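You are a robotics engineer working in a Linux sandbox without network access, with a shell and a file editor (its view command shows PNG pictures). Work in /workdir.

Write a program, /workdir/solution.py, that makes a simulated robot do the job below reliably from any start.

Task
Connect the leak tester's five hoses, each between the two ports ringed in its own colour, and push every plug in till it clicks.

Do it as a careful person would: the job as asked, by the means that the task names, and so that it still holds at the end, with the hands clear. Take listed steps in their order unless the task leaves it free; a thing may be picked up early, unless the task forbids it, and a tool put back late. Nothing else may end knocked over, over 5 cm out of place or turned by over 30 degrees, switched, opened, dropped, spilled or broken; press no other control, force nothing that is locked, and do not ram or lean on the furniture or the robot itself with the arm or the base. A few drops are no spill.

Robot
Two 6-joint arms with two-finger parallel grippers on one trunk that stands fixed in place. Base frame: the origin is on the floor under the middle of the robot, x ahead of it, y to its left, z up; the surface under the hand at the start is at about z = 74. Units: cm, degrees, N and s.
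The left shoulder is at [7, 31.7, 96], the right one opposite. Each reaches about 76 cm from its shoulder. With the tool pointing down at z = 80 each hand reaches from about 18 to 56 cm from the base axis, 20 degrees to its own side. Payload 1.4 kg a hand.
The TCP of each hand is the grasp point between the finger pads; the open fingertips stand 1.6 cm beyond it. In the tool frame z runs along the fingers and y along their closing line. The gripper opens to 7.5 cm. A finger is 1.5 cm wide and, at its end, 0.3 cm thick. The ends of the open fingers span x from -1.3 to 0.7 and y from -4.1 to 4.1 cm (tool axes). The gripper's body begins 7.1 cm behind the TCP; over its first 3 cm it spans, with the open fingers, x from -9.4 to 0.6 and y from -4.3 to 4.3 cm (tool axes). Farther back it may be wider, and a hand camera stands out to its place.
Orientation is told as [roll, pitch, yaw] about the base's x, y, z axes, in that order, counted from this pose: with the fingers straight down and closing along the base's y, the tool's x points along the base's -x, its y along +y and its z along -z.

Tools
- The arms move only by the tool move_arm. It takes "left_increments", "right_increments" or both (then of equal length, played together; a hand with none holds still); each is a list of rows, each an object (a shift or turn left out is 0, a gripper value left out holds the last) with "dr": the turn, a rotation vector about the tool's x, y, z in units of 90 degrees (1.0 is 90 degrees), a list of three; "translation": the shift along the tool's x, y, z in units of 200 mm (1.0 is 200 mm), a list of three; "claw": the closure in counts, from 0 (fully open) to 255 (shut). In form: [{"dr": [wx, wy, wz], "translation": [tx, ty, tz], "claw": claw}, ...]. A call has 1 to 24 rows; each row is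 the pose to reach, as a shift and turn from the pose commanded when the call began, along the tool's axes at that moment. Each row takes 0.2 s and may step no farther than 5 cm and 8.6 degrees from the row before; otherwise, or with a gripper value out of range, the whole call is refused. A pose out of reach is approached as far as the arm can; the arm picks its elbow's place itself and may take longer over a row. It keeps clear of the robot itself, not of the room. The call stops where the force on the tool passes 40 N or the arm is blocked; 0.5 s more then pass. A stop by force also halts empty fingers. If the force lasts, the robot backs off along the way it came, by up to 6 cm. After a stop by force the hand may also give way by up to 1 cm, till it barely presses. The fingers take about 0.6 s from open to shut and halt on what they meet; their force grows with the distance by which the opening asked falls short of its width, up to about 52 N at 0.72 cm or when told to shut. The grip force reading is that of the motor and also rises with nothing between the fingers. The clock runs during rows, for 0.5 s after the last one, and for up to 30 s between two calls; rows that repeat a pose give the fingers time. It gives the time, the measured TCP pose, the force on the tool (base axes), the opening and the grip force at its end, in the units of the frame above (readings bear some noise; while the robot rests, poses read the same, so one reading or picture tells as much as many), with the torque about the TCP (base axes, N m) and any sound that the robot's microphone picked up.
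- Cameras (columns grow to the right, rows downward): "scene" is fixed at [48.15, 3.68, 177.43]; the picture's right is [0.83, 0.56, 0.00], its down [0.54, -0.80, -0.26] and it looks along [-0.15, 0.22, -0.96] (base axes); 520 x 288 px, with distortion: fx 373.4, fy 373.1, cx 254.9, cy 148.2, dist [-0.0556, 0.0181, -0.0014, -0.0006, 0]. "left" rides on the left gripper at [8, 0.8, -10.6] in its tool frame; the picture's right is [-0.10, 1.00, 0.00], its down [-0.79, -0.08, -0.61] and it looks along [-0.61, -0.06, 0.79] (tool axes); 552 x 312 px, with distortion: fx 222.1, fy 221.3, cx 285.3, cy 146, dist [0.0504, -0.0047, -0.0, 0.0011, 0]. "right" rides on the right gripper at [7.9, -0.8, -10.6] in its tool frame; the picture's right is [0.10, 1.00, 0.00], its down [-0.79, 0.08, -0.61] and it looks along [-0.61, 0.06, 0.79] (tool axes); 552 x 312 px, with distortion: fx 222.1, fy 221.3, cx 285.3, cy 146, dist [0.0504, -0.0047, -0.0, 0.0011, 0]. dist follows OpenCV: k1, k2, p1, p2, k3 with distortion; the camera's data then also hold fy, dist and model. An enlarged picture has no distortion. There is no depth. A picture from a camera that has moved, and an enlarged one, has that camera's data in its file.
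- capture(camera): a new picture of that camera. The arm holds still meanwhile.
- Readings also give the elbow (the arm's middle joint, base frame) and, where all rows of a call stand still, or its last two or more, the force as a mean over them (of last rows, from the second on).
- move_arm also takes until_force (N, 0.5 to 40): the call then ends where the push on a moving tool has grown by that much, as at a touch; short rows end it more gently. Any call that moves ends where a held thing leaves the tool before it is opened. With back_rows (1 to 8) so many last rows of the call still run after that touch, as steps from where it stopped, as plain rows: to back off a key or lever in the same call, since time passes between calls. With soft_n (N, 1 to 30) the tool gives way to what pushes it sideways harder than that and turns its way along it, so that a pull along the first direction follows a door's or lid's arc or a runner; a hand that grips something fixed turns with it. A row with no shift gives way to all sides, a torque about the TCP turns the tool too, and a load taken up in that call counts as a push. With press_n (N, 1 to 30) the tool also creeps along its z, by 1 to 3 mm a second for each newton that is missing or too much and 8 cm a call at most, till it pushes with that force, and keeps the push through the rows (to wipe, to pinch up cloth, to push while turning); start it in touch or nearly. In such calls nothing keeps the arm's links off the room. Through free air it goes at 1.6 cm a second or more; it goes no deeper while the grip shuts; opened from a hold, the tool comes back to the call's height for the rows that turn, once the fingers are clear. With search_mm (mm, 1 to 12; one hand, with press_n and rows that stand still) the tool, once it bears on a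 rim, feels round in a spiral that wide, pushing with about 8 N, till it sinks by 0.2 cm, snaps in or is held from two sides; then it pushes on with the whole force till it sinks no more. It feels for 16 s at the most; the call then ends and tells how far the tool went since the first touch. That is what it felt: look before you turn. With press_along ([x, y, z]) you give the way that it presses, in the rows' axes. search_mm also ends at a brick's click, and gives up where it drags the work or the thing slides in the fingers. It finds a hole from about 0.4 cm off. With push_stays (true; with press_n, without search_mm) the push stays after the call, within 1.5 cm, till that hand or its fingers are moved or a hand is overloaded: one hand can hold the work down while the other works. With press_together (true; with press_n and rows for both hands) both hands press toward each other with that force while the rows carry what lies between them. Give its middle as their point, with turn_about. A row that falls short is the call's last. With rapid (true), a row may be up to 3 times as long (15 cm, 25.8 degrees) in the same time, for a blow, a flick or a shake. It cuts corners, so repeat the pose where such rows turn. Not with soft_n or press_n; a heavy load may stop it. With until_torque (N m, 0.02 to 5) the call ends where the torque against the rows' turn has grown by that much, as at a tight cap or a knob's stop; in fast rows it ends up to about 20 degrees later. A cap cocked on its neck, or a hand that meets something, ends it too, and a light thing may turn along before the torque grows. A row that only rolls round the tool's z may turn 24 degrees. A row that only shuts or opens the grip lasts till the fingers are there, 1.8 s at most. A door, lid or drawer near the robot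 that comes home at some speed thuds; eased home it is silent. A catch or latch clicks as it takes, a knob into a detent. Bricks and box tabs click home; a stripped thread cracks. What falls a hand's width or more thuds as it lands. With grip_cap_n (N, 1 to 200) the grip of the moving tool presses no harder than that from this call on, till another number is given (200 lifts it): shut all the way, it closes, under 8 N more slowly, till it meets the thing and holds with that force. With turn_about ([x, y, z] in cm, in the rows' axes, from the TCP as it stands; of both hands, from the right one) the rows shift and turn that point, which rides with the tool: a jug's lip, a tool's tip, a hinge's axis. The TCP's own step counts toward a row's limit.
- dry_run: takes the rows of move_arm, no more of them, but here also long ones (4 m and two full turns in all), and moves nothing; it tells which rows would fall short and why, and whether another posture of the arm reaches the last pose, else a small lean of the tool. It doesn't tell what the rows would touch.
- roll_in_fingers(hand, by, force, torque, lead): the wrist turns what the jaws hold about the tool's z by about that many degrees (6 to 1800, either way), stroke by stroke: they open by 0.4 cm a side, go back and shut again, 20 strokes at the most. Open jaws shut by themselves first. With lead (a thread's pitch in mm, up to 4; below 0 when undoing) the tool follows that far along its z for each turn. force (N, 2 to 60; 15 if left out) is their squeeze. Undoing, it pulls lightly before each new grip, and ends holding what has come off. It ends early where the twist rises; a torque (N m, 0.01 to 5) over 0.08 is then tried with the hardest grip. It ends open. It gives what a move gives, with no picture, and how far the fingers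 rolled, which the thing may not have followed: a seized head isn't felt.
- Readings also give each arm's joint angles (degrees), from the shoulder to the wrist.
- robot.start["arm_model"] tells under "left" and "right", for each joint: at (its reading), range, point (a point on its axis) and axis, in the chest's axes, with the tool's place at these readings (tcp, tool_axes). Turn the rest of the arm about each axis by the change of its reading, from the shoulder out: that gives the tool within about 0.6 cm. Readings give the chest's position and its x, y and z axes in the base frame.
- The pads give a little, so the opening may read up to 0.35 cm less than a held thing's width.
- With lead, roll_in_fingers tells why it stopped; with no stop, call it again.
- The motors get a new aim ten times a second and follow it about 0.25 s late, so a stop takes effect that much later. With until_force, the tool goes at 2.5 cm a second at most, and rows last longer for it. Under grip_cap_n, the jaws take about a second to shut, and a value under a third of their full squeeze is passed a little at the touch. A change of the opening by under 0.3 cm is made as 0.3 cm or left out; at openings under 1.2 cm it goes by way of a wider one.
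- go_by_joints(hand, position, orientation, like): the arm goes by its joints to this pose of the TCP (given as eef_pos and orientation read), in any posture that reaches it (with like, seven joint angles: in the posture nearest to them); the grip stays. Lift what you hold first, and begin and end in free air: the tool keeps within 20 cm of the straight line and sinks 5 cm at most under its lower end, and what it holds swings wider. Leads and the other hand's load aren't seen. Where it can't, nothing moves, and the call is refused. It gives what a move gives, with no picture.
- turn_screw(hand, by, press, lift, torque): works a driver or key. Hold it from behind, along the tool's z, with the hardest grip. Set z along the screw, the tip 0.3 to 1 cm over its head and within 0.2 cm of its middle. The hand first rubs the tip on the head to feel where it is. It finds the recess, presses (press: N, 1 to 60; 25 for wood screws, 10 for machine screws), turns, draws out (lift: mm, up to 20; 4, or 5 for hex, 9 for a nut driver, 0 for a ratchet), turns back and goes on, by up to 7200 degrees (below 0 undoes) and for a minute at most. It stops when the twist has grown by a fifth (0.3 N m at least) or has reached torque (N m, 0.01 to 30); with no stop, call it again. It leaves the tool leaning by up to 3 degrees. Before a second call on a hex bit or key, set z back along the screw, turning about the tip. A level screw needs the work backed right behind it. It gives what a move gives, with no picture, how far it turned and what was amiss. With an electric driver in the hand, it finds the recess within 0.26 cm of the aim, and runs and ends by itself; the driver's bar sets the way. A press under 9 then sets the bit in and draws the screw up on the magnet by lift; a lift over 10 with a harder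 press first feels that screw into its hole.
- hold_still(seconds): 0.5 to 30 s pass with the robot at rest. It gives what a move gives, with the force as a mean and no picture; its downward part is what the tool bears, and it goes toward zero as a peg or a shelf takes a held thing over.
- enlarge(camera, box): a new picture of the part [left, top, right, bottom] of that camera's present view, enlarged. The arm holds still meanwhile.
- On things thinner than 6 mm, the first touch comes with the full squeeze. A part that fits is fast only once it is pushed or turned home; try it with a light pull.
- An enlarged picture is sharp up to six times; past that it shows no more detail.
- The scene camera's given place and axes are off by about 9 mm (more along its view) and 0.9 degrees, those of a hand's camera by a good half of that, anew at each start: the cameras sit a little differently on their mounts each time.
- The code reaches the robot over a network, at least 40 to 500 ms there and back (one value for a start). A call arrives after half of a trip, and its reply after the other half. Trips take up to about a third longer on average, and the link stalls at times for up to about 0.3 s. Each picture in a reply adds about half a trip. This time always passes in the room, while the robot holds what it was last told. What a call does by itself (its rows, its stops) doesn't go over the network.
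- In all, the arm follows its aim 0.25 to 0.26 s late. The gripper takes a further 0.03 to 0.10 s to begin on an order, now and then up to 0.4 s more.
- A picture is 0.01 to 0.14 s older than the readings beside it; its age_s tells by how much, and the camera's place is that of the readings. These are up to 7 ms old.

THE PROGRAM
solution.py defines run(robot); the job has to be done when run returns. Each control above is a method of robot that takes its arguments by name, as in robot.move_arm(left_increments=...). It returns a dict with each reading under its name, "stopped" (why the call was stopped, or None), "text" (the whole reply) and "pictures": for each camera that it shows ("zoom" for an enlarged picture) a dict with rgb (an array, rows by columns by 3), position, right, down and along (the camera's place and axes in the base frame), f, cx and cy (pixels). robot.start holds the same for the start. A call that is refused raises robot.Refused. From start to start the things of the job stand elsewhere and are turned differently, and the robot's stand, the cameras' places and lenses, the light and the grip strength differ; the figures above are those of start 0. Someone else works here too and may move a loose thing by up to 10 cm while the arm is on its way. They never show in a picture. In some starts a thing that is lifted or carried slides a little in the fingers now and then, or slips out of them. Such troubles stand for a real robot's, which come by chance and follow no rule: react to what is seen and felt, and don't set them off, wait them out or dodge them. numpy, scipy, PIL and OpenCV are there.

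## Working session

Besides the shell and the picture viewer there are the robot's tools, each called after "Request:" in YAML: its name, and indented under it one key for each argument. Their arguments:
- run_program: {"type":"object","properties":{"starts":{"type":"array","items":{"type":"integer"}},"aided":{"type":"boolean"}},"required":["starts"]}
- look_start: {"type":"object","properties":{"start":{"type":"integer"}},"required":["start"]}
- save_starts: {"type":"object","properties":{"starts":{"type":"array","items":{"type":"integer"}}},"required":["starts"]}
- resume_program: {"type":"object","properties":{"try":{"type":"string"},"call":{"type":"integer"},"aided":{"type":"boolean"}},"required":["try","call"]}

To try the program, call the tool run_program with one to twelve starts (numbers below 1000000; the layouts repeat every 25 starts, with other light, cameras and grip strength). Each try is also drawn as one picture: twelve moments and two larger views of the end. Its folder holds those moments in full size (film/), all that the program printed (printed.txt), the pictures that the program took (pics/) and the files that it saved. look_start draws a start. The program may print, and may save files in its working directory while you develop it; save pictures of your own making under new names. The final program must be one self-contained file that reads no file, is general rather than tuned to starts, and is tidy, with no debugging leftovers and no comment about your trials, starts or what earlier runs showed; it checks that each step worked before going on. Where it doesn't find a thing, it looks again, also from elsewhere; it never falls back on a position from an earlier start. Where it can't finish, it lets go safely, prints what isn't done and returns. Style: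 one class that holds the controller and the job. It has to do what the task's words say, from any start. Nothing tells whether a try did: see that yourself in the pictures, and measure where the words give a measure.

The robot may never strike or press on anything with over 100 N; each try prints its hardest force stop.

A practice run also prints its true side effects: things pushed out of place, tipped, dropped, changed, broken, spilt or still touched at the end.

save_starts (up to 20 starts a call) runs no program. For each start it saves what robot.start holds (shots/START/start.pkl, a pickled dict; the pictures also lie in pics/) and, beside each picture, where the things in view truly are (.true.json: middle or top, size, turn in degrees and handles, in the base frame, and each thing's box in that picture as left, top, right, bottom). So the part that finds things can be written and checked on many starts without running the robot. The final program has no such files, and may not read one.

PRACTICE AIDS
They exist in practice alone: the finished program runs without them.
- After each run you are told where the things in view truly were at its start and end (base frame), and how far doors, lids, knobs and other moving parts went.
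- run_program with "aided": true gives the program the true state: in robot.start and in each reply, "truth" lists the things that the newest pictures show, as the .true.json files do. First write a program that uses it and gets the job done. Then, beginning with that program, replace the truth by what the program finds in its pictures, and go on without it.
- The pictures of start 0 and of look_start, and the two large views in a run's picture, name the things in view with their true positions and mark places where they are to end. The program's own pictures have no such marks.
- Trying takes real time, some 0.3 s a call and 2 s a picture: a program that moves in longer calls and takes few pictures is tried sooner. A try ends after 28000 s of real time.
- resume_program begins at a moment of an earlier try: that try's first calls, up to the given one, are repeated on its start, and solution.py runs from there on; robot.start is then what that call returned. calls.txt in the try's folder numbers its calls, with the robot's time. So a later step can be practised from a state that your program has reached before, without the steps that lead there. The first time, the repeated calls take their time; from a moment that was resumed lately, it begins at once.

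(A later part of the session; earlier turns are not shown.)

View /workdir/tmp/a.png

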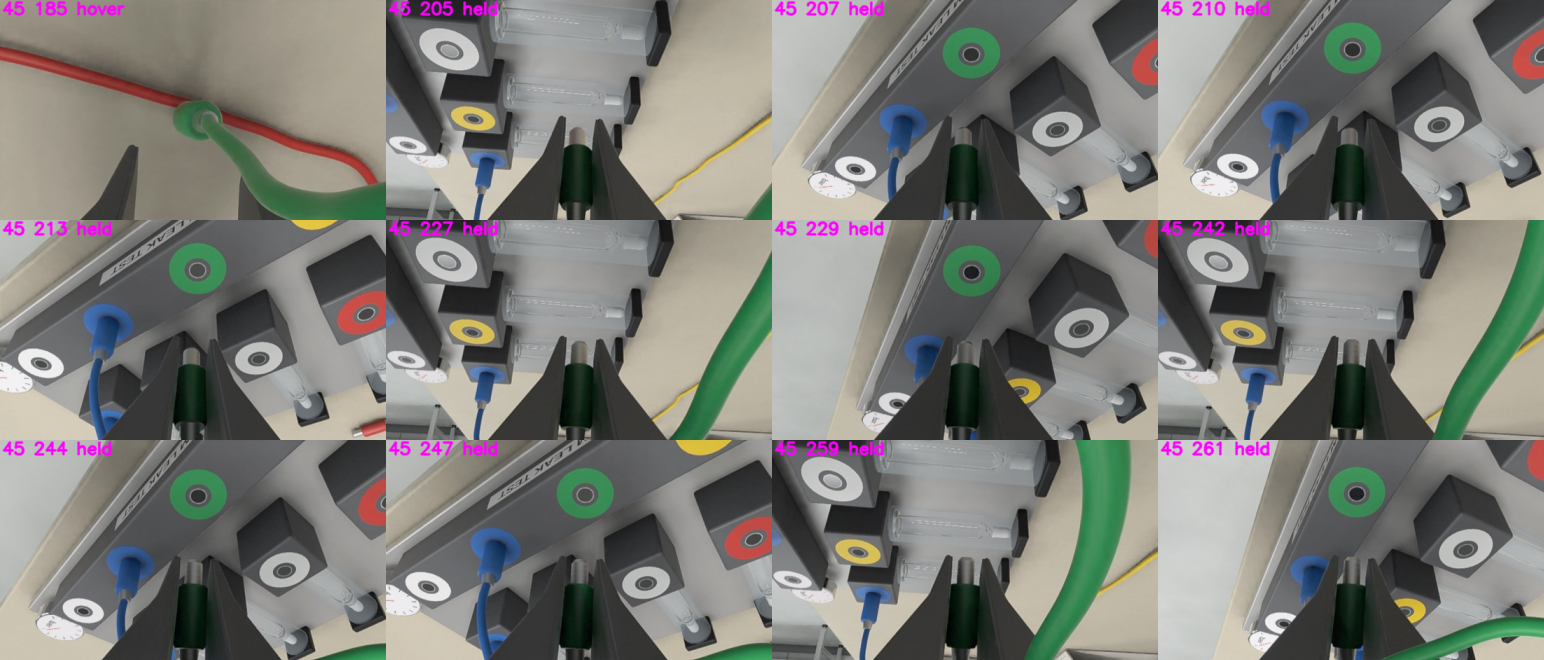

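```bash
cd /workdir; wc -l dev/*.py; cat dev/parts.py dev/core.py
```

```text
   376 dev/core.py
    43 dev/dbg.py
   130 dev/geo.py
   865 dev/job.py
     8 dev/l.py
    15 dev/lint.py
    27 dev/load.py
    15 dev/m.py
    16 dev/p.py
    65 dev/parts.py
   305 dev/plug.py
    36 dev/s.py
   159 dev/see.py
    12 dev/tr.py
     8 dev/v.py
    27 dev/x1.py
    51 dev/x2.py
    18 dev/x3.py
    13 dev/x4.py
     8 dev/x5.py
    24 dev/x6.py
    20 dev/x7.py
    17 dev/x8.py
  2258 total


# ------------------------------------------------------ the things and the hand

COLOURS = ('red', 'yellow', 'green', 'blue', 'white')
MANIFOLD, BLOCKS = 0, 1

# The tester's frame starts at the middle port of the manifold; x runs towards the blocks.
PITCH = 7.
PORTS = {(row, k): np.array([7.5 * row, PITCH * (k - 2), 1. * row]) for row in (MANIFOLD, BLOCKS) for k in range(5)}
RING_RADIUS = 1.61
PORT_HEIGHT = 4.6
CHAMBER_RADIUS, CHAMBER_AXIS, CAP_FACE, ARCH_TOP = 1.4, -2., 20.1, 14.
# Boxes: x from, x to, y from, y to, top.
TESTER_BOXES = np.array([(-3, 20.6, -21.8, 18.2, -3.4), (-2.2, 2.2, -21.8, 17.5, 0)]
                        + [(5.3, 9.7, y - 2.2, y + 2.2, 1) for y in PITCH * np.arange(-2, 3)]
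                        + [(9.7, CAP_FACE, y - 1.4, y + 1.4, -.6) for y in PITCH * np.arange(-2, 3)])
TESTER_MIDDLE = np.array([8.8, -1.8, 0])
SHELF_BOX = np.array([(-30, 16., -43.2, 43.2, 86.)])
SHELF_ROOM, BASE_ROOM, LONGEST_SLIDE = 23., 12., 4.4

# Places on a plug are told by their distance from its tip.
SLEEVE_RADIUS, SLEEVE_FRONT, SLEEVE_REAR, NIPPLE_RADIUS = .7, 1.2, 3.9, .38
SLEEVE_MIDDLE = (SLEEVE_FRONT + SLEEVE_REAR) / 2
# Edges of a held plug: place, radius, angle round from the camera, and whether the edge is a rim.
HELD_EDGES = np.array(
    [(s, NIPPLE_RADIUS, a, 0) for s in np.linspace(.2, .5, 4) for a in (-90, 90)]
    + [(s, .65, a, 0) for s in np.linspace(1.7, 3.6, 6) for a in (-80, 80)]
    + [(s, .87 - .115 * s, a, 0) for s in np.linspace(4.25, 4.55, 4) for a in (-90, 90)]
    + [(s, radius, a, 1) for s, radius, wide, count in ((.125, NIPPLE_RADIUS, 55, 6), (1.22, .655, 70, 11), (3.9, .65, 65, 11), (4.625, .338, 45, 5))
       for a in np.linspace(-wide, wide, count)])
GRIP_PLACE, GRASP_OPENING, SLEEVE_GRIP, DEEP_GRIP = 2.7, 2.6, (1.05, 1.52), 1.205
FLAT_GIVE = .12
HOSE_RADIUS, PINCH_OPENING = .33, 2.8
LEAST_LEAN, MOST_LEAN = {MANIFOLD: -5., BLOCKS: -12.}, 37.
PAD, FINGERTIPS = np.array([-.3, 0, 1.]), np.array([-.25, 0, 1.35])
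SIGHT = unit([-.36, 0, 1])

TIME_LIMIT, MOST_MISHAPS = 3600, 40
NOMINAL_TABLE = 74.
WHITE_OVER_TABLE = np.array([1, 1.05, 1.17])
JOINT_STIFFNESS = np.array([80., 80, 80, 10, 10, 10])
JOINT_FRICTION = np.array([.28, .6, .38, .18, .32, .3])


def claw_for(opening):
    return int(np.clip(255 * (1 - opening / 7.5), 0, 255))


def hand_points(opening):
    """Points on the fingers, the gripper's body and the camera, in tool axes."""
    points = [(x, side * (opening / 2 + thick), 1.6 - back)
              for back in (0, .7, 1.5, 2.5, 4, 6) for x in (-.9 - .9 * back, -.3 - .4 * back, .4)
              for thick in (0, .3 + .34 * back) for side in (-1, 1)]
    points += [(x, side * (opening / 2 + thick), -5.3) for x in (-9.4, -7.8) for thick in (0, 1.5, 3) for side in (-1, 1)]
    points += product((-9.4, -6, -3, .6), (-4.3, 0, 4.3), (-7.1, -10.1))
    points += product((6.5, 9.5), (-2, 2), (-9, -12))
    return np.array(points)


def tops(boxes, points, margin):
    """Height of the highest box under each point."""
    x, y = points[:, :1], points[:, 1:2]
    over = (x > boxes[:, 0] - margin) & (x < boxes[:, 1] + margin) & (y > boxes[:, 2] - margin) & (y < boxes[:, 3] + margin)
    return np.where(over, boxes[:, 4], -np.inf).max(1)


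class HoseJob:
    """Drives one arm, sees through its camera and does the job."""

    def __init__(self, robot):
        self.robot = robot
        self.reply = robot.start
        self.side = None
        self.tester = self.home = None
        self.ports = {}
        self.table = NOMINAL_TABLE
        self.gains = np.ones(3, np.float32)
        self.seated = set()
        self.heard = set()
        self.colour, self.held, self.trust, self.off_pad = None, None, 0, 0.
        self.light_grip = 2
        self.clutter = []
        self.tried = []
        self.setbacks = self.pivots = 0
        self.expected = None

    # ------------------------------------------------------------- the arm

    def use_arm(self, side):
        self.side = side
        self.arm = make_arm(self.robot.start['arm_model'][side], np.array(self.robot.start['chest position']))
        self.offsets, self.mount = np.zeros(6), np.zeros(6)
        self.sag, self.travel_sense = np.zeros(6), np.zeros(6)
        self.claw = 0
        picture = self.robot.start['pictures'][side]
        self.lens = self.in_tool_axes(picture, self.robot.start)
        self.take_reply(self.reply)
        self.reset_command()

    def read_pose(self, reply):
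        angles = reply[self.side + '_orientation']
        return np.array(reply[self.side + '_eef_pos']), Rotation.from_euler('xyz', angles, degrees=True).as_matrix() @ TOOL_DOWN

    def take_reply(self, reply):
        """Keeps a reply's readings: q as read, p and R as they truly are."""
        self.reply = reply
        self.q = inverse(self.arm, *self.read_pose(reply))
        self.p, self.R = forward(self.arm, self.q + self.offsets)[:2]
        self.opening = reply[self.side + '_opening']
        for sound in re.findall('snap|pop', ' '.join(re.findall('^heard.*', reply.get('text', ''), re.M))):
            self.heard = self.heard - {'snap'} | {sound}

    def reset_command(self):
        """Makes the commanded pose known again: the arm is sent to where it is."""
        self.command = self.read_pose(self.reply)
        self.sag = np.zeros(6)
        try:
            self.take_reply(self.robot.go_by_joints(
                hand=self.side, position=list(self.reply[self.side + '_eef_pos']),
                orientation=list(self.reply[self.side + '_orientation']), like=list(self.reply[self.side + '_joint angles'])))
        except self.robot.Refused as error:  #dbg
            say('reset refused', error)  #dbg
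        except self.robot.Refused:
            pass

    def joints_for(self, p, R):
        return inverse(self.arm, p, R) - self.offsets

    def path(self, start, goal):
        """Joint readings at short steps to a goal: on a straight line where the joints allow it."""
        first, last = forward(self.arm, start)[0], forward(self.arm, goal)[0]
        shares = np.linspace(0, 1, int(max(norm(last - first) / 2, np.abs(goal - start).max() / 5)) + 2)[1:]
        by_joints = [start + (goal - start) * share for share in shares]
        straight = [inverse(self.arm, first + (last - first) * share, forward(self.arm, q)[1]) for share, q in zip(shares, by_joints)]
        least = min(joint_margin(self.arm, start), joint_margin(self.arm, goal), 3) - .5
        return straight if all(joint_margin(self.arm, q) > least for q in straight) else by_joints

    def drive(self, *goals, step=4., **options):
        """Commands joint readings one after the other and eases to a halt; a stop is an error."""
        path = [inverse(self.arm, *self.command)]
        for goal in goals:
            path += self.path(path[-1], np.clip(goal, *(self.arm.limits + [.5, -.5]).T))
        poses = [forward(self.arm, q)[:2] for q in path]
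        spans = [max(norm(b[0] - a[0]) / step, norm(to_vector(a[1].T @ b[1])) / min(7.5, 2 + 2 * step), np.abs(q - before).max() / 8, 1e-6)
                 for a, b, before, q in zip(poses, poses[1:], path, path[1:])]
        along = np.r_[0, np.cumsum(spans)]
        to_go = np.cumsum(np.r_[0, .2, .45, .7, np.ones(int(along[-1]))])
        stations = along[-1] - to_go[to_go < along[-1]][::-1]
        poses = [forward(self.arm, q)[:2] for q in np.transpose([np.interp(stations, along, joint) for joint in np.transpose(path)])]
        while poses:
            batch, poses = poses[:24], poses[24:]
            rows, self.command = self.rows_to(batch), batch[-1]
            if not self.move(rows, **options):
                return

    def rows_to(self, poses):
        p, R = self.command
        return [dict(dr=list(to_vector(R.T @ b) / 90), translation=list(R.T @ (a - p) / 20), claw=self.claw) for a, b in poses]

    def fell_short(self, reply):
        return any(line.startswith(f'{self.side} hand ') and 'short' in line for line in reply['text'].splitlines())

    def can_press(self, p, R, force):
        """Whether the robot lets the hand come down to a pose and press on with a force."""
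        goal, above = self.joints_for(p, R), self.joints_for(p + 10 * UP, R)
        stops = [(self.q + above) / 2, above, goal, goal + self.give_way(goal, -force * UP, p)]
        rows = self.rows_to([forward(self.arm, q)[:2] for q in stops])
        return not self.fell_short(self.robot.dry_run(**{self.side + '_increments': rows}))

    def move(self, rows, **options):
        """Plays rows; tells whether the arm could follow all of them."""
        self.take_reply(self.robot.move_arm(**{self.side + '_increments': rows}, **options))
        self.trace('move')  #dbg
        reason, short = self.reply['stopped'], self.fell_short(self.reply)
        if reason or short:
            self.reset_command()
        if reason:
            raise RuntimeError(f'the arm stopped: {reason}')
        return not short

    def pause(self, seconds=.5):
        self.take_reply(self.robot.hold_still(seconds=seconds))

    def give_way(self, q, force, point):
        """How far the soft joints give when the tool presses with a force at a point."""
        _, _, axes, points = forward(self.arm, q + self.offsets)
        return np.degrees(np.cross(axes, (point - points) / 100) @ force / JOINT_STIFFNESS)

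    def go(self, p, R, via=(), step=4., push=None, **options):
        """One move to a true pose, with the joints' friction, sag and give allowed for.

        push is a force to press with and its point.
        """
        if norm(p - self.p) > 6:
            self.sag = np.zeros(6)
        goal = self.joints_for(p, R)
        stops = [self.joints_for(*pose) for pose in via]
        error = goal - (stops[-1] if stops else self.q)
        self.travel_sense = np.where(np.abs(error) > .12, np.sign(error), .8 * self.travel_sense)
        lead = self.sag + (0 if push is None else self.give_way(goal, *push))
        self.drive(*[q + lead for q in stops], goal + lead + self.travel_sense * JOINT_FRICTION, step=step, **options)
        say('  . err', self.robot.n, push is not None, *np.r_[goal - self.q, self.travel_sense, self.sag, self.q].round(2))  #dbg
        return goal - self.q

    def settle(self, p, R, tolerance=.15, tries=5, point=PAD, via=(), step=4.):
        """Moves through free air until a point of the tool is where it should be; gives up if it is held back."""
        def miss():
            return self.p + self.R @ point - p - R @ point

        before = np.zeros(3)
        for _ in range(tries):
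            error = self.go(p, R, via, step)
            via = ()
            if norm(miss()) > 1.5:
                self.pause()
                error = self.joints_for(p, R) - self.q
            if norm(miss()) < tolerance:
                return True
            if norm(miss()) > 2.5:
                self.reset_command()
            elif norm(miss()) > .4 and norm(miss() - before) < .15 * norm(before):
                say('held back', miss())  #dbg
                break
            else:
                self.sag = self.sag + .55 * error * min(.8 / norm(miss()), 1) * (np.abs(error) > .12)
            before = miss()
        if norm(miss()) > .5:
            self.sag = np.zeros(6)
        return False

    def set_grip(self, opening, force=200):
        self.claw = claw_for(opening)
        self.move([dict(claw=self.claw)], grip_cap_n=force)

    # ------------------------------------------------------------ the room

    def on_tester(self, local):
        origin, yaw = self.tester
        return origin + np.asarray(local, float) @ turn(UP, yaw).T

    def tester_local(self, points):
        origin, yaw = self.tester
        return (points - origin) @ turn(UP, yaw)

    def port(self, key):
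        return self.on_tester(PORTS[key])

    def open_ports(self, colour):
        return [self.ports[row, colour] for row in (BLOCKS, MANIFOLD) if self.ports[row, colour] not in self.seated]

    def unfinished(self):
        return [colour for colour in COLOURS if self.open_ports(colour)]

    def begun(self):
        """Colours of the hoses that have one end seated."""
        return [colour for colour in COLOURS if self.seated and len(self.open_ports(colour)) == 1]

    def own_side(self):
        """The side of the tester that the arm stands on: 1 or -1."""
        return np.sign(self.arm.points[0][1])

    def lane(self, colour):
        return PORTS[self.ports[BLOCKS, colour]][1]

    def clearance(self, points, margin=.3, hoses=False):
        """Height of each point over the table, the shelf, the tester, its seated plugs and, if asked, their arches."""
        floor = np.maximum(self.table, tops(SHELF_BOX, points, 1.5))
        if self.tester:
            boxes = [(x - .7, x + .7, y - .7, y + .7, z + 4) for x, y, z in (PORTS[key] for key in self.seated)]
            if hoses and self.seated:
                lanes = [PORTS[key][1] for key in self.seated]
                boxes.append((-1, 8.5, min(lanes), max(lanes), ARCH_TOP))
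                boxes += [(7.5, 26, self.lane(colour) - 2, self.lane(colour) + 2, ARCH_TOP) for colour in self.begun()]
            floor = np.maximum(floor, self.tester[0][2] + tops(np.array(list(TESTER_BOXES) + boxes), self.tester_local(points), margin))
        return points[:, 2] - floor

    def reachable(self, p, R, margin=3.):
        """Whether the joints allow a pose, with the camera clear of the arm's own base."""
        return joint_margin(self.arm, self.joints_for(p, R)) > margin and self.radius(p + R @ self.lens.origin) > BASE_ROOM

    def radius(self, p):
        """Distance from the arm's base to a point, seen from above."""
        return norm((p - self.arm.points[0])[:2])

    def outward(self, p):
        """Heading from the arm's base to a point."""
        return bearing(p - self.arm.points[0])

    def raised(self, p, R, height):
        """The nearest pose within reach that has the pads at a height or above."""
        pad = p + R @ PAD
        away = level(self.outward(pad))
        for drop, back, lean in sorted(product((0, 3, 6, 10), (0, 3, 6, 10, 15), (0, 10, 20, 30)), key=lambda c: c[0] * 3 + c[1] + c[2] / 4):
            axes = turn(cross(away, UP), lean) @ R
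            place = pad + UP * max(height - drop - pad[2], 0) - away * back - axes @ PAD
            if self.reachable(place, axes):
                return place, axes
        return p, R

    def travel(self, p, R, height=None, step=4., tolerance=2.5):
        """Goes up, across and down to a pose; over standing hoses it goes higher."""
        if height is None:
            height = self.table + 11
            if self.begun() or (self.seated and min(self.tester_local(np.array([self.p, p]))[:, 0]) < 18):
                height = self.table + 23
        via = [self.raised(self.p, self.R, height), self.raised(p, R, height)]
        return self.settle(p, R, tolerance, 4, via=via, step=step)

    # ---------------------------------------------------------- the camera

    def in_tool_axes(self, picture, reply):
        p, R = self.read_pose(reply)
        return SimpleNamespace(rgb=picture['rgb'].astype(np.float32), f=picture['f'], centre=np.array([picture['cx'], picture['cy']]),
                               origin=R.T @ (picture['position'] - p),
                               axes=R.T @ orthonormal([picture['right'], picture['down'], picture['along']]))

    def placed(self, shot, p, R, mount=None):
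        """The view of a picture that was taken with the tool at a true pose."""
        mount = self.mount if mount is None else mount
        return SimpleNamespace(rgb=shot.rgb, f=shot.f, centre=shot.centre, shot=shot,
                               origin=p + R @ (shot.origin + mount[:3]), axes=R @ from_vector(mount[3:]) @ shot.axes)

    def look(self, target=None, width=None):
        """A picture without distortion, taken at rest: all of the view, or so many cm of it around a point."""
        size = np.array(self.lens.rgb.shape[1::-1])
        half, middle = size / 2, size / 2
        if target is not None:
            view = self.placed(self.lens, self.p, self.R)
            depth = (target - view.origin) @ view.axes[:, 2]
            half = half * np.clip(view.f * width / depth / size[0], 1 / 6, 1)
            middle = np.clip(project(view, target), half, size - half)
        box = [int(round(v)) for v in np.r_[middle - half, middle + half]]
        for _ in range(4):
            picture = self.robot.enlarge(camera=self.side, box=box)
            self.seen(picture)  #dbg
            shot = self.in_tool_axes(picture['pictures']['zoom'], self.reply)
            if norm(shot.origin - self.lens.origin) < .4 and norm(to_vector(shot.axes @ self.lens.axes.T)) < .3:
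                break
            say('  . drift', shot.origin - self.lens.origin, to_vector(shot.axes @ self.lens.axes.T))  #dbg
            self.pause()
        shot.origin, shot.axes, shot.rgb = self.lens.origin, self.lens.axes, shot.rgb * self.gains
        return self.placed(shot, self.p, self.R)

    def balance(self, view):
        """Sets the white balance by a view that shows mostly the table."""
        white = np.median(view.rgb.reshape(-1, 3), 0) / self.gains * WHITE_OVER_TABLE
        gains = np.float32(white.min() / white)
        view.rgb, self.gains = view.rgb * gains / self.gains, gains

    def viewpoint(self, target, wishes, room=3.):
        """The first wished pose (heading, tilt, roll, distance) that can show a point above the fingers."""
        for heading, tilt, roll, distance in wishes:
            R = attitude(heading, tilt, roll)
            p = target - R @ (self.lens.origin + distance * SIGHT)
            points = p + hand_points(self.opening) @ R.T
            if self.reachable(p, R) and self.clearance(points, 2, True).min() > room:
                return p, R
        return None

    # ---------------------------------------------------------- the tester

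    def rest_pose(self, swung=50):
        """High up, to the arm's own side."""
        heading = swung * np.sign(self.arm.points[0][1])
        R = attitude(heading + 180, -10)
        return np.r_[self.arm.points[0][:2] + 24 * level(heading)[:2], self.table + 30], R

    def search_tester(self, swung):
        """Looks for the tester with this arm's camera, and turns towards any rings on its side."""
        base = self.arm.points[0]
        heading = swung * np.sign(base[1])
        pose = np.r_[base[:2] + 20 * level(heading)[:2], self.table + 23], attitude(heading + 180, 10)
        for shift, tilts in ((0, (10, 20, 30)), (-3, (20, 30, 10)), (2, (0, 10, 20)), (0, ())):
            self.travel(*pose)
            rings = [ring for ring in find_rings(self.look()) if abs(ring[1][2] - self.table - PORT_HEIGHT) < 5]
            found = fit_tester(rings)
            say('search', self.side, swung, len(rings), found and found[:2])  #dbg
            if found:
                self.tester, self.ports = found[:2], found[2]
                return True
            if len(rings) < 2 or np.mean([place[1] for _, place in rings]) / base[1] < .3:
                break
            middle = np.mean([place for _, place in rings], 0) + [shift, 0, 0]
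            pose = self.viewpoint(middle, [(180, t, 0, d) for d in (29, 26, 23, 20) for t in tilts], 9) or pose
        return False

    def find_tester(self):
        """Picks the arm that has the tester in front of it and parks the other."""
        for side in ('left', 'right'):
            self.use_arm(side)
            self.travel(*self.rest_pose(), height=self.table + 28)
        for swung, side in product((0, -25, 25), ('left', 'right')):
            self.use_arm(side)
            if self.search_tester(swung):
                return
            self.travel(*self.rest_pose(), height=self.table + 28)
        raise RuntimeError('the tester was not found')

    def match_rings(self, rings, within):
        """Pairs seen rings with ports, by colour and by the shift that suits most of them."""
        pairs = [(self.ports[row, colour], place) for colour, place in rings for row in (MANIFOLD, BLOCKS)
                 if (row, colour) in self.ports and abs(place[2] - self.tester[0][2]) < 4]
        shifts = [(place - self.on_tester(PORTS[key]))[:2] for key, place in pairs]
        groups = [[pair for pair, other in zip(pairs, shifts) if norm(other - shift) < 2.5] for shift in shifts if norm(shift) < within]
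        return max(groups, key=len, default=[])

    def calibrate(self):
        """Finds the joints' offsets, the camera's true seat and the tester's pose from views of the rings."""
        sightings = []
        wishes = [(180, 15, 0), (180, 35, 0), (150, 20, 22), (110, 20, 0), (110, 0, -20), (150, 5, -20), (180, 0, 0),
                  (210, 5, 20), (250, 0, 20), (250, 20, 0), (210, 20, -22)]
        for heading, tilt, roll in wishes:
            pose = self.viewpoint(self.on_tester([3.75, 0, 0]), [(heading, tilt + more, roll, d) for more in (0, 10, -10) for d in (25, 21)])
            if pose:
                self.settle(*pose, 2.5, 1, via=[self.raised(*pose, self.table + 14)])
                view = self.look()
                pairs = self.match_rings(find_rings(view), 6)
                say('calib', heading, tilt, roll, len(pairs))  #dbg
                if len(pairs) >= 3:
                    sightings.append((self.q, view.shot, [PORTS[key] for key, _ in pairs], project(view, np.array([p for _, p in pairs]))))
        if len(sightings) < 4:
            raise RuntimeError('too few views of the rings to calibrate the arm')
        origin = np.r_[self.tester[0][:2], self.table + PORT_HEIGHT]
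        spread = np.array([.01, .6, .6, 2, 2, 2] + [.45, .25, .8] + [.5] * 3 + [9, 9, .3, 9])

        def misses(x):
            values, found = x * spread, [x]
            for q, shot, ports, pixels in sightings:
                view = self.placed(shot, *forward(self.arm, q + values[:6])[:2], values[6:12])
                places = origin + values[12:15] + np.array(ports) @ turn(UP, self.tester[1] + values[15]).T
                found.append((project(view, places) - pixels).ravel() / (.008 * shot.f))
            return np.concatenate(found)

        fit = least_squares(misses, np.zeros(16), loss='soft_l1', f_scale=2)
        values = fit.x * spread
        self.offsets, self.mount = values[:6], values[6:12]
        self.tester = origin + values[12:15], self.tester[1] + values[15]
        self.table = self.tester[0][2] - PORT_HEIGHT
        self.p, self.R = forward(self.arm, self.q + self.offsets)[:2]
        say('calibrated', values[:12], self.tester, 'rms', np.std(fit.fun[16:]))  #dbg
```

```bash
cd /workdir; sed -n 1,420p dev/job.py
```

```text
    def port_views(self):
        """Views of the ports, one after the other."""
        middle = self.on_tester([3.75, 0, 0])
        for heading, roll in ((180, 0), (150, 15), (210, -15), (110, 0), (250, 0)):
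            pose = self.viewpoint(middle, [(heading, t, roll, d) for d in (27, 31, 35, 39) for t in (20, 10, 0, -10)], 2)
            if pose:
                self.travel(*pose)
                view = self.look(middle, 50)
                self.keep('tester', view)  #dbg
                yield view

    def check_tester(self):
        """Follows the tester if it has moved, and notes the colours of its ports."""
        for view in self.port_views():
            rings = find_rings(view)
            pairs = self.match_rings(rings, 13)
            if len(pairs) >= min(2, len(PORTS) - len(self.seated) - 1):
                self.follow([(key, on_plane(view, project(view, place), self.port(key)[2])) for key, place in pairs], .4)
                self.name_ports(view, rings)
                if len(self.ports) == len(PORTS):
                    return
        if len(self.ports) < len(PORTS):
            raise RuntimeError('the ports are not in sight')

    def name_ports(self, view, rings):
        """Notes the colour of each port that has none yet, from as much of its ring as shows."""
        for key, colour in product(PORTS, COLOURS):
            if key in self.ports.values() or (key[0], colour) in self.ports:
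                continue
            pixels = project(view, circle(self.port(key), .75 * RING_RADIUS))
            whole = any(name == colour and norm((place - self.port(key))[:2]) < 2 for name, place in rings)
            if whole or (colour != 'white' and np.mean(sample(likeness(view, colour), pixels) * in_frame(view, pixels) > .5) > .3):
                self.ports[key[0], colour] = key
        for row in (MANIFOLD, BLOCKS):
            colours = [colour for colour in COLOURS if (row, colour) not in self.ports]
            if len(colours) == 1:
                self.ports[row, colours[0]] = next(key for key in PORTS if key[0] == row and key not in self.ports.values())

    def follow(self, seen, least):
        """Moves the tester's known pose to suit ports seen elsewhere, if they are off by more than the least."""
        if max((norm(place - self.port(key)) for key, place in seen), default=0) < least:
            return
        origin, yaw = self.tester

        def misses(x):
            gaps = [(origin + turn(UP, yaw + x[2]) @ PORTS[key] - place)[:2] + x[:2] for key, place in seen]
            return np.r_[np.ravel(gaps) / .1, x[2] / 3]

        x = least_squares(misses, np.zeros(3)).x
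        say('follow', x, len(seen))  #dbg
        self.tester = origin + np.r_[x[:2], 0], yaw + x[2]

    def shortfall(self):
        """How far each end of the manifold should move out for the hand to pass the robot's shelf."""
        wished = min(SHELF_ROOM, self.home[0] - TESTER_MIDDLE[0] + LONGEST_SLIDE)
        ports = [self.port((MANIFOLD, k)) for k in range(5)]
        needs = [max(wished - x, 0) * (abs(y) < SHELF_BOX[0, 3] + 4) for x, y, _ in ports]
        return np.array([max(needs[:2]), max(needs[3:])])

    def make_room(self):
        """Slides the tester out by a few cm where the shelf is in the hand's way."""
        for stroke in range(6):
            needs, spare = self.shortfall(), LONGEST_SLIDE - norm(self.on_tester(TESTER_MIDDLE) - self.home)
            say('room', needs, spare, self.tester)  #dbg
            if needs.max() < (.5 if stroke else 1.25) or spare < .4:
                return
            if not stroke:
                self.clear_band(TESTER_BOXES[0, 1] + min(needs.max(), spare + 1) + 1.2)
            self.pull_tester(4 * int(np.argmax(needs)), min(needs.max() - .2 * needs.min(), 1.5 * spare))
            self.check_tester()

    def clear_band(self, edge):
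        """Draws the hoses that lie between the tester and an edge in front of it farther out."""
        dragged = []
        for _ in range(7):
            self.clutter = []
            if not self.overlook(self.on_tester([27, 0, -4]), True):
                return
            inside = {}
            for colour, points in self.clutter:
                x, y, _ = self.tester_local(points).T
                inside[colour] = [(place, way) for place, way in stretches(points[(x < edge) & (y > -24) & (y < 20.5)])]
            colour = max(inside, key=lambda colour: len(inside[colour]))
            say('band', round(edge, 1), {c: len(s) for c, s in inside.items()})  #dbg
            if len(inside[colour]) < 6:
                return
            focus = np.mean([place for place, _ in inside[colour]], 0)
            least = edge + 1.5 - self.tester_local(focus)[0] + 2 * dragged.count(colour)
            dragged.append(colour)
            self.drag_hose(colour, focus, [level(self.tester[1]) * (least + more) for more in np.arange(0, 5, .5)])

    def pull_tester(self, k, distance):
        """Takes one end of the tester by its block and draws it up and outwards, so that it slides."""
        out = level(self.tester[1])
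        R = attitude(self.tester[1] + 180, 28)
        p = self.port((BLOCKS, k)) - 1.2 * UP - R @ PAD
        self.set_grip(5.6)
        self.travel(p - 4 * R[:, 2], R, self.table + 14, tolerance=.3)
        self.settle(p, R, .3, 2, step=1.5)
        self.set_grip(0)
        if self.opening > 3.8:
            start, force, moved = self.p, 18, 0.
            while force < 36 and moved < distance:
                self.go(start + out * min(moved + .6, distance), R, step=3, push=(force * unit(out + UP), p + R @ PAD))
                before, moved = moved, (self.p - start) @ out - .02 * force
                force += 3 if moved < before + .5 else 0
                say('pull', force, self.p - start)  #dbg
                if self.p[2] > start[2] + 1.5:
                    break
            self.go(start + out * max(moved, 0), R, step=3)
        self.side_view(self.p, 90)  #dbg
        self.set_grip(5.6)
        self.go(self.p - 5 * R[:, 2], R, step=2.5)

    # -------------------------------------------------------- finding a plug

    def overlook(self, target, bare=False):
        """A view of the table around a place, if the arm can get one; notes where it shows the loose hoses.

        A view of bare table also sets the white balance.
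        """
        pose = self.viewpoint(target, [(self.outward(target) + 180, t, 0, d) for t in (-5, -15, -25, -35, -45) for d in (38, 44, 50)])
        if not pose:
            return None
        self.travel(*pose)
        view = self.look(target, 54)
        if bare:
            self.balance(view)
        self.keep('survey', view)  #dbg
        self.clutter += [(colour, self.hose_points(view, colour)) for colour in self.unfinished() if colour not in self.begun()]
        return view

    def hose_points(self, view, colour):
        """Places on the table, beside the tester, where a view shows a hose."""
        pixels = hose_pixels(view, colour, norm(on_plane(view, view.centre, self.table) - view.origin))
        points = on_plane(view, pixels, self.table + .4)
        beside = [self.is_free(on_plane(view, pixels, self.table + height), 1.2 * (colour == 'white')) for height in (.4, 2.5, 5)]
        return points[np.all(beside, 0) & (np.linalg.norm(points - view.origin, axis=1) < 65)]

    def crowding(self, colour, places, room=2.2):
        """How far the other loose hoses reach into the room around some places."""
        others = np.concatenate([np.zeros((5, 3))] + [points for other, points in self.clutter if other != colour])
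        return max(room - np.sort(cdist(others[:, :2], np.reshape(places, (-1, 3))[:, :2]).min(1))[4], 0)

    def plugs_in(self, view, colour):
        """Score, sleeve middle and tip direction of the loose plugs that a view shows whole."""
        return [(score, middle, axis)
                for score, middle, axis in spot_plugs(view, colour, self.table, (0, 20, 40) if colour in self.begun() else (0,))
                if self.in_work_area(middle) and in_frame(view, project(view, middle + np.outer((-4, 3), axis))).all()]

    def survey(self, colours):
        """Looks over the table until it shows a plug that can be taken; gives the handiest one seen."""
        found, self.clutter = [], []
        for k, (x, y) in enumerate(((29, 0), (32, 26), (32, -26), (45, 12), (45, -12), (12, 30), (12, -30))):
            view = self.overlook(self.on_tester([x, y * self.own_side(), -4]), k == 0)
            found += [(self.effort(colour, *plug), colour, *plug[1:]) for colour in colours if view for plug in self.plugs_in(view, colour)]
            if found and min(plug[0] for plug in found) < 15 + 3 * k:
                break
        if not found:
            self.setbacks += 2
            raise RuntimeError(f'no loose plug in sight: {", ".join(colours)}')
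        return min(found, key=lambda plug: plug[0])[1:]

    def effort(self, colour, score, middle, axis):
        """How unhandy a spotted plug is: hard to grasp, far off, doubtful, crowded, tried before or better left till later."""
        sense = self.sense(colour)
        grasp = self.plan_grasp(middle, axis, sense)
        cost = grasp.cost if grasp else 14 if self.plan_grasp(middle, axis, sense, True) else 24
        cost += self.radius(middle) / 10 + 30 * max(1.15 - score, 0) + 8 * self.crowding(colour, middle)
        cost += 4 * sum(norm(middle - place) < 3 for place in self.tried) + 8 * self.hinders(colour)
        say('spotted', colour, round(score, 2), self.tester_local(middle), axis, round(cost, 1), 'crowd', round(self.crowding(colour, middle), 1))  #dbg
        return cost

    def hinders(self, colour):
        """Whether a hose's arch would stand right under the hand as it brings another hose to the manifold."""
        crown = (self.port(self.ports[BLOCKS, colour]) + self.port(self.ports[MANIFOLD, colour])) / 2
        keys = [(other, self.ports[MANIFOLD, other]) for other in self.unfinished() if other != colour]
        return any(norm((self.port(key) - 5 * level(self.heading_at(other, key)) - crown)[:2]) < 2 for other, key in keys)

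    def in_work_area(self, place):
        x, y, _ = self.tester_local(place)
        on_tester = tops(TESTER_BOXES, np.array([[x, y]]), -2)[0] > -PORT_HEIGHT
        return -5 < x < 56 and abs(y) < 43 and not on_tester

    def is_free(self, places, margin=0.):
        """Whether places lie outside the tester."""
        local = self.tester_local(np.reshape(places, (-1, 3)))
        return local[:, 2] > tops(TESTER_BOXES, local, margin)

    def side_pose(self, target, axis, side):
        """A pose that shows a plug broadside, from the left, the right or (side 0) between."""
        heading = self.outward(target) + 180
        options = []
        for swung, tilt, roll in product((0, 35, -35, 70, -70, 100, -100), range(-40, 11, 10), (0, 12, -12, 24, -24, 36, -36)):
            sight = attitude(heading + swung, tilt, roll) @ SIGHT
            aside = sight @ level(heading + 90)
            faults = (.38 - side * aside if side else abs(aside) - .15, abs(sight @ axis) - .55, sight[2] + .6)
            cost = abs(swung) / 12 + abs(roll) / 12 + abs(tilt - 10) / 10 + 60 * np.maximum(faults, 0).sum()
            options += [(cost + distance * .7, (heading + swung, tilt, roll, distance)) for distance in (22, 26, 31, 37)]
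        return self.viewpoint(target, [wish for _, wish in sorted(options)], 4)

    def measure_plug(self, colour, guess, axis):
        """Sleeve middle and tip direction of a plug near a guess, from views from its two sides.

        Far out the views differ too little to show a slight tilt, so there a loose plug is taken to lie flat.
        """
        views = []
        for side in (1, -1, 0):
            pose = self.side_pose(guess, axis, side)
            if not pose:
                continue
            if views and not self.begun():
                self.settle(*pose, 2.5, 2)
            else:
                self.travel(*pose)
            views.append(self.look(guess, 28))
            self.keep('close', views[-1], colour=colour, guess=guess)  #dbg
            plug = match_plug(views, colour, guess, self.table, self.is_free)
            if plug:
                middle, axis = plug
                say('measured', colour, self.tester_local(plug[0]), plug[1])  #dbg
                if self.radius(middle) > 56 and middle[2] < self.table + 1.5 and colour not in self.begun():
                    return np.r_[middle[:2], self.table + SLEEVE_RADIUS], level(bearing(axis))
                return plug
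        return None

    def look_closely(self, colour, guess, axis):
        """Colour, sleeve middle and tip direction of a plug that was spotted from afar."""
        plug = self.measure_plug(colour, guess, axis)
        if not plug:
            self.tried += [guess] * 3
            raise RuntimeError(f'the {colour} plug was lost from sight')
        return colour, *plug

    # --------------------------------------------------------- taking a plug

    def sense(self, colour):
        """A first plug is taken with its hose away from the camera, a second with its hose towards it."""
        return -1 if colour in self.begun() else 1

    def can_grasp(self, p, R, opening, margin):
        """Whether the hand can come down to a pose at the table, clear of the tester."""
        points = p + hand_points(opening) @ R.T
        return (self.reachable(p, R, margin) and self.reachable(p - 4 * R[:, 2], R, 0)
                and (self.clearance(points, .5) > np.minimum(points[:, 2] - self.table, .4) - .01).all())

    def plan_grasp(self, middle, axis, sense, rough=False):
        """The best way to take a plug by its sleeve, with its tip towards the camera (sense 1) or away from it.

        A rough grasp serves only to move it. Where the hose rises towards the camera, the hand is set askew.
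        """
        options = []
        for tilt, roll in product(range(-35, 26, 5), range(-35, 36, 5) if rough else range(-25, 26, 5)):
            R = turn(axis, roll) @ attitude(bearing(sense * axis), tilt)
            angle = lean(axis @ R)
            skew = -20 * np.sign(self.lens.origin[1]) * (-47 < angle < 0)
            if rough:
                cost = abs(roll) / 5 + abs(tilt) / 10
            elif -68 < angle < 81:
                cost = abs(roll) / 4 + (max(angle - 65, 0) / 4 if sense > 0 else 1 + abs(angle + 52) / 8 + abs(skew) / 10)
            else:
                continue
            options += [SimpleNamespace(cost=cost + 5 * less, R=turn(UP, skew) @ R, sense=sense, opening=GRASP_OPENING - less + abs(skew) / 40)
                        for less in ((0, .5) if rough else (0,))]
        for grasp in sorted(options, key=lambda option: option.cost):
            p = middle - axis * (GRIP_PLACE - SLEEVE_MIDDLE - .35 * (axis[2] < -.3)) - grasp.R @ PAD
            grasp.lift = max(self.table - (p + hand_points(2 * SLEEVE_RADIUS) @ grasp.R.T)[:, 2].min(), 0)
            grasp.p = p + UP * grasp.lift
            if grasp.lift < (.6 if rough else .27) and self.can_grasp(grasp.p, grasp.R, grasp.opening, 5):
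                return grasp
        return None

    def plan_pinch(self, place, way):
        """The least slanted pose whose fingertips close on a hose on the table, and its cost; or None."""
        slants = [(abs(roll) / 5 + abs(tilt) / 10, sense, tilt, roll) for sense, tilt, roll in product((1, -1), range(-30, 31, 15), range(-50, 51, 5))]
        for cost, sense, tilt, roll in sorted(slants):
            R = turn(way, roll) @ attitude(bearing(sense * way), tilt)
            p = place + .8 * R[2, 1] * R[:, 1] - R @ FINGERTIPS
            p[2] += self.table - (p + hand_points(2 * HOSE_RADIUS) @ R.T)[:, 2].min()
            if self.can_grasp(p, R, PINCH_OPENING, 1):
                return cost, p, R
        return None

    def drag_hose(self, colour, focus, shifts):
        """Pinches a loose hose near a place and draws it over the table by the first of some shifts that has room."""
        points = np.concatenate([points for other, points in self.clutter if other == colour])
        options = [(norm(place - focus) / 3 + 8 * self.crowding(colour, place) + 4 * sum(norm(place - other) < 2 for other in self.tried)
                    + max(self.radius(place) - 64, 0), place, way) for place, way in stretches(points)]
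        trials = [(effort, place, way, self.plan_pinch(place, way)) for effort, place, way in sorted(options, key=lambda option: option[0])[:40:3]]
        trials = [(effort + pinch[0], place, way, *pinch[1:]) for effort, place, way, pinch in trials if pinch]
        if not trials:
            self.tried += [focus] * 2
            raise RuntimeError(f'the {colour} hose is out of reach')
        _, place, way, p, R = min(trials, key=lambda trial: trial[0])
        self.tried.append(place)
        shift = shifts[np.argmin([k / 10 + self.crowding(colour, [focus + shift, place + shift], 3.2) for k, shift in enumerate(shifts)])]
        self.claw = claw_for(PINCH_OPENING)
        self.travel(p + 3.5 * UP, R, tolerance=.6)
        view = self.look(place, 14)
        self.keep('pinch', view, colour=colour, middle=place, axis=way)  #dbg
        along, aside, _ = ((self.hose_points(view, colour) - place) @ plug_axes(way).T).T
        aside = aside[(np.abs(along) < 1.5) & (np.abs(aside) < 1.6)]
        if len(aside) < 20:
            raise RuntimeError(f'the {colour} hose has moved')
        p = p + plug_axes(way)[1] * np.median(aside)
        self.settle(p + 2 * UP, R, .25, 3, step=2)
        self.touch_table(p + UP * (abs(R[2, 1]) - .35), R)
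        say('pinch', colour, self.tester_local(place), round(degrees(acos(-R[2, 2]))), 'aside', np.median(aside).round(2), self.p - p, 'shift', shift)  #dbg
        self.side_view(place, 30)  #dbg
        self.set_grip(0, 8)
        say('pinched', self.opening)  #dbg
        if self.opening < HOSE_RADIUS:
            raise RuntimeError(f'the {colour} hose was missed')
        goal, R = self.raised(p + shift, R, self.table + 2)
        self.go(goal, R, step=2)
        for force in (4, 8, 11):
            if (goal - self.p) @ unit(shift) > 1.2:
                self.set_grip(0, 25)
                self.go(goal, R, step=2, push=(force * unit(shift), goal))
                say('tug', force, goal - self.p)  #dbg
        self.go(self.p, R)
        self.side_view(place, 60)  #dbg
        self.release()

    def fetch(self, colour, middle):
        """Draws a hose whose plug cannot be grasped where it lies towards the front of the tester."""
        self.clutter = [(other, points) for other, points in self.clutter if other != colour]
        if colour in self.begun() or not self.overlook(middle):
            self.tried += [middle] * 2
            self.setbacks += 2
            raise RuntimeError(f'the {colour} plug is out of reach')
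        y = self.tester_local(middle)[1]
        gap = self.on_tester([29, np.clip(y, -15, 15), 0]) * [1, 1, 0] - middle * [1, 1, 0]
        self.drag_hose(colour, middle, [unit(gap) * np.clip(norm(gap), 5, 10) * share for share in (1, .85, 1.15, .7, 1.3, .55)])

    def pick(self, colour, middle, axis, grasp):
        """Takes a plug, after one more look at it from just above."""
        p, R = grasp.p, grasp.R
        self.tried.append(middle)
        if self.begun():
            self.expected = colour, middle, axis
        self.claw = claw_for(grasp.opening)
        self.travel(p - 4 * R[:, 2], R, tolerance=.8)
        view = self.look(middle, 14)
        self.keep('hover', view, colour=colour, middle=middle, axis=axis)  #dbg
        shifts = np.array([(x, y, 0) for x in np.arange(-1.2, 1.3, .15) for y in np.arange(-1.2, 1.3, .15)])
        scores = score_plugs(view, likeness(view, colour), middle + shifts, np.tile(axis, (len(shifts), 1)))
        shift = shifts[np.argmax(scores)]
        say('hover', scores.max().round(2), shift, 'cost', grasp.cost, 'lift', grasp.lift)  #dbg
        if scores.max() < .6 or np.abs(shift).max() > 1.1:
            raise RuntimeError(f'the {colour} plug has moved')
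        if axis[2] > -.3:
            shift = (refine_plug([view], colour, middle + shift, axis, self.table)[0] - middle) * [1, 1, 0]
        else:
            shift = R[:, 1] * (shift @ R[:, 1])
        p = p + shift
        self.settle(p - 1.5 * R[:, 2], R, .25, 3, step=2)
        if grasp.lift > 0:
            self.touch_table(p + .35 * R[:, 2], R)
        else:
            self.settle(p, R, .25, 3, step=1)
        say('grasp at', (self.p - p) @ R, 'dz', (self.p - p)[2], 'shift', shift)  #dbg
        if (self.p - p) @ R[:, 2] < -.65:
            raise RuntimeError(f'something keeps the hand off the {colour} plug')
        if axis[2] < -.3: self.side_view(middle, 30)  #dbg
        self.close_on(colour, axis, (middle + shift + axis * SLEEVE_MIDDLE - self.p - self.R @ PAD) @ axis)

    def touch_table(self, p, R):
        """Goes to a pose with the fingertips on the table; far out, where the arm is soft, it also leans on them."""
        self.go(p, R, step=1)
        if self.radius(p) > 48:
            self.go(p, R, step=1, push=(-1.5 * UP, p))

    def close_on(self, colour, axis, length):
        """Shuts the fingers on a sleeve; on a plug that its hose would shove away, briskly."""
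        self.set_grip(0, 200 if axis[2] < -.3 else 10)
        self.side_view(self.p, 30)  #dbg
        if not SLEEVE_GRIP[0] < self.opening < SLEEVE_GRIP[1]:
            raise RuntimeError(f'the {colour} plug was missed')
        self.colour = colour
        self.assume(lean(axis @ self.R), length, .2)
        self.set_grip(0)
        self.check_hold()
        say('picked', self.opening, self.held[0], round(lean(self.held[1])))  #dbg

    def better_place(self, colour, middle, axis, sense):
        """A free place near a plug, in front of the tester, and a good grasp for it there."""
        options = []
        for x, y, heading in product((26, 28, 31), range(-30, 31, 3), (-110, -90, -70, 0, 70, 90, 110)):
            place, way = self.on_tester([x, y, SLEEVE_RADIUS - PORT_HEIGHT]), level(self.tester[1] + heading)
            taut = max(abs(y - self.lane(colour)) - 10, 0) * (colour in self.begun())
            effort = norm(place - middle) / 4 + abs(swing(UP, axis, way)) / 15 + max(-(place - middle) @ way, 0) / 3 + taut
            effort += 6 * self.crowding(colour, place + np.outer((-2, 0, 2), way))
            options.append((effort + max(self.radius(place) - 50, 0), place, way))
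        trials = [(effort, place, way, self.plan_grasp(place, way, sense))
                  for effort, place, way in sorted(options, key=lambda option: option[0])[:24]]
        trials = [trial for trial in trials if trial[3]]
        if not trials:
            raise RuntimeError(f'there is no better place for the {colour} plug')
        return min(trials, key=lambda trial: trial[0] + trial[3].cost)[1:]

    def regrip(self, colour, place, way, grasp):
        """Brings the held plug to a place on the table and there presses it home into a light grip."""
        via = [(self.p - 2 * self.R[:, 2] + UP, self.R), self.raised(grasp.p, grasp.R, self.table + 4)]
        self.settle(grasp.p + 1.6 * UP, grasp.R, .4, 2, via=via, step=2.5)
        self.check_hold()
        self.set_grip(0, 2)
        self.go(grasp.p, grasp.R, step=1, push=(-6 * UP, place))
        say('regrip', self.p - grasp.p, self.tester_local(place), way)  #dbg
        self.go(self.p, grasp.R)
        self.close_on(colour, way, GRIP_PLACE)

    def check_hold(self):
        if self.opening < SLEEVE_GRIP[0]:
            raise RuntimeError('the plug has left the fingers')

    def release(self, rise=6.):
        self.set_grip(GRASP_OPENING)
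        self.held = None
```

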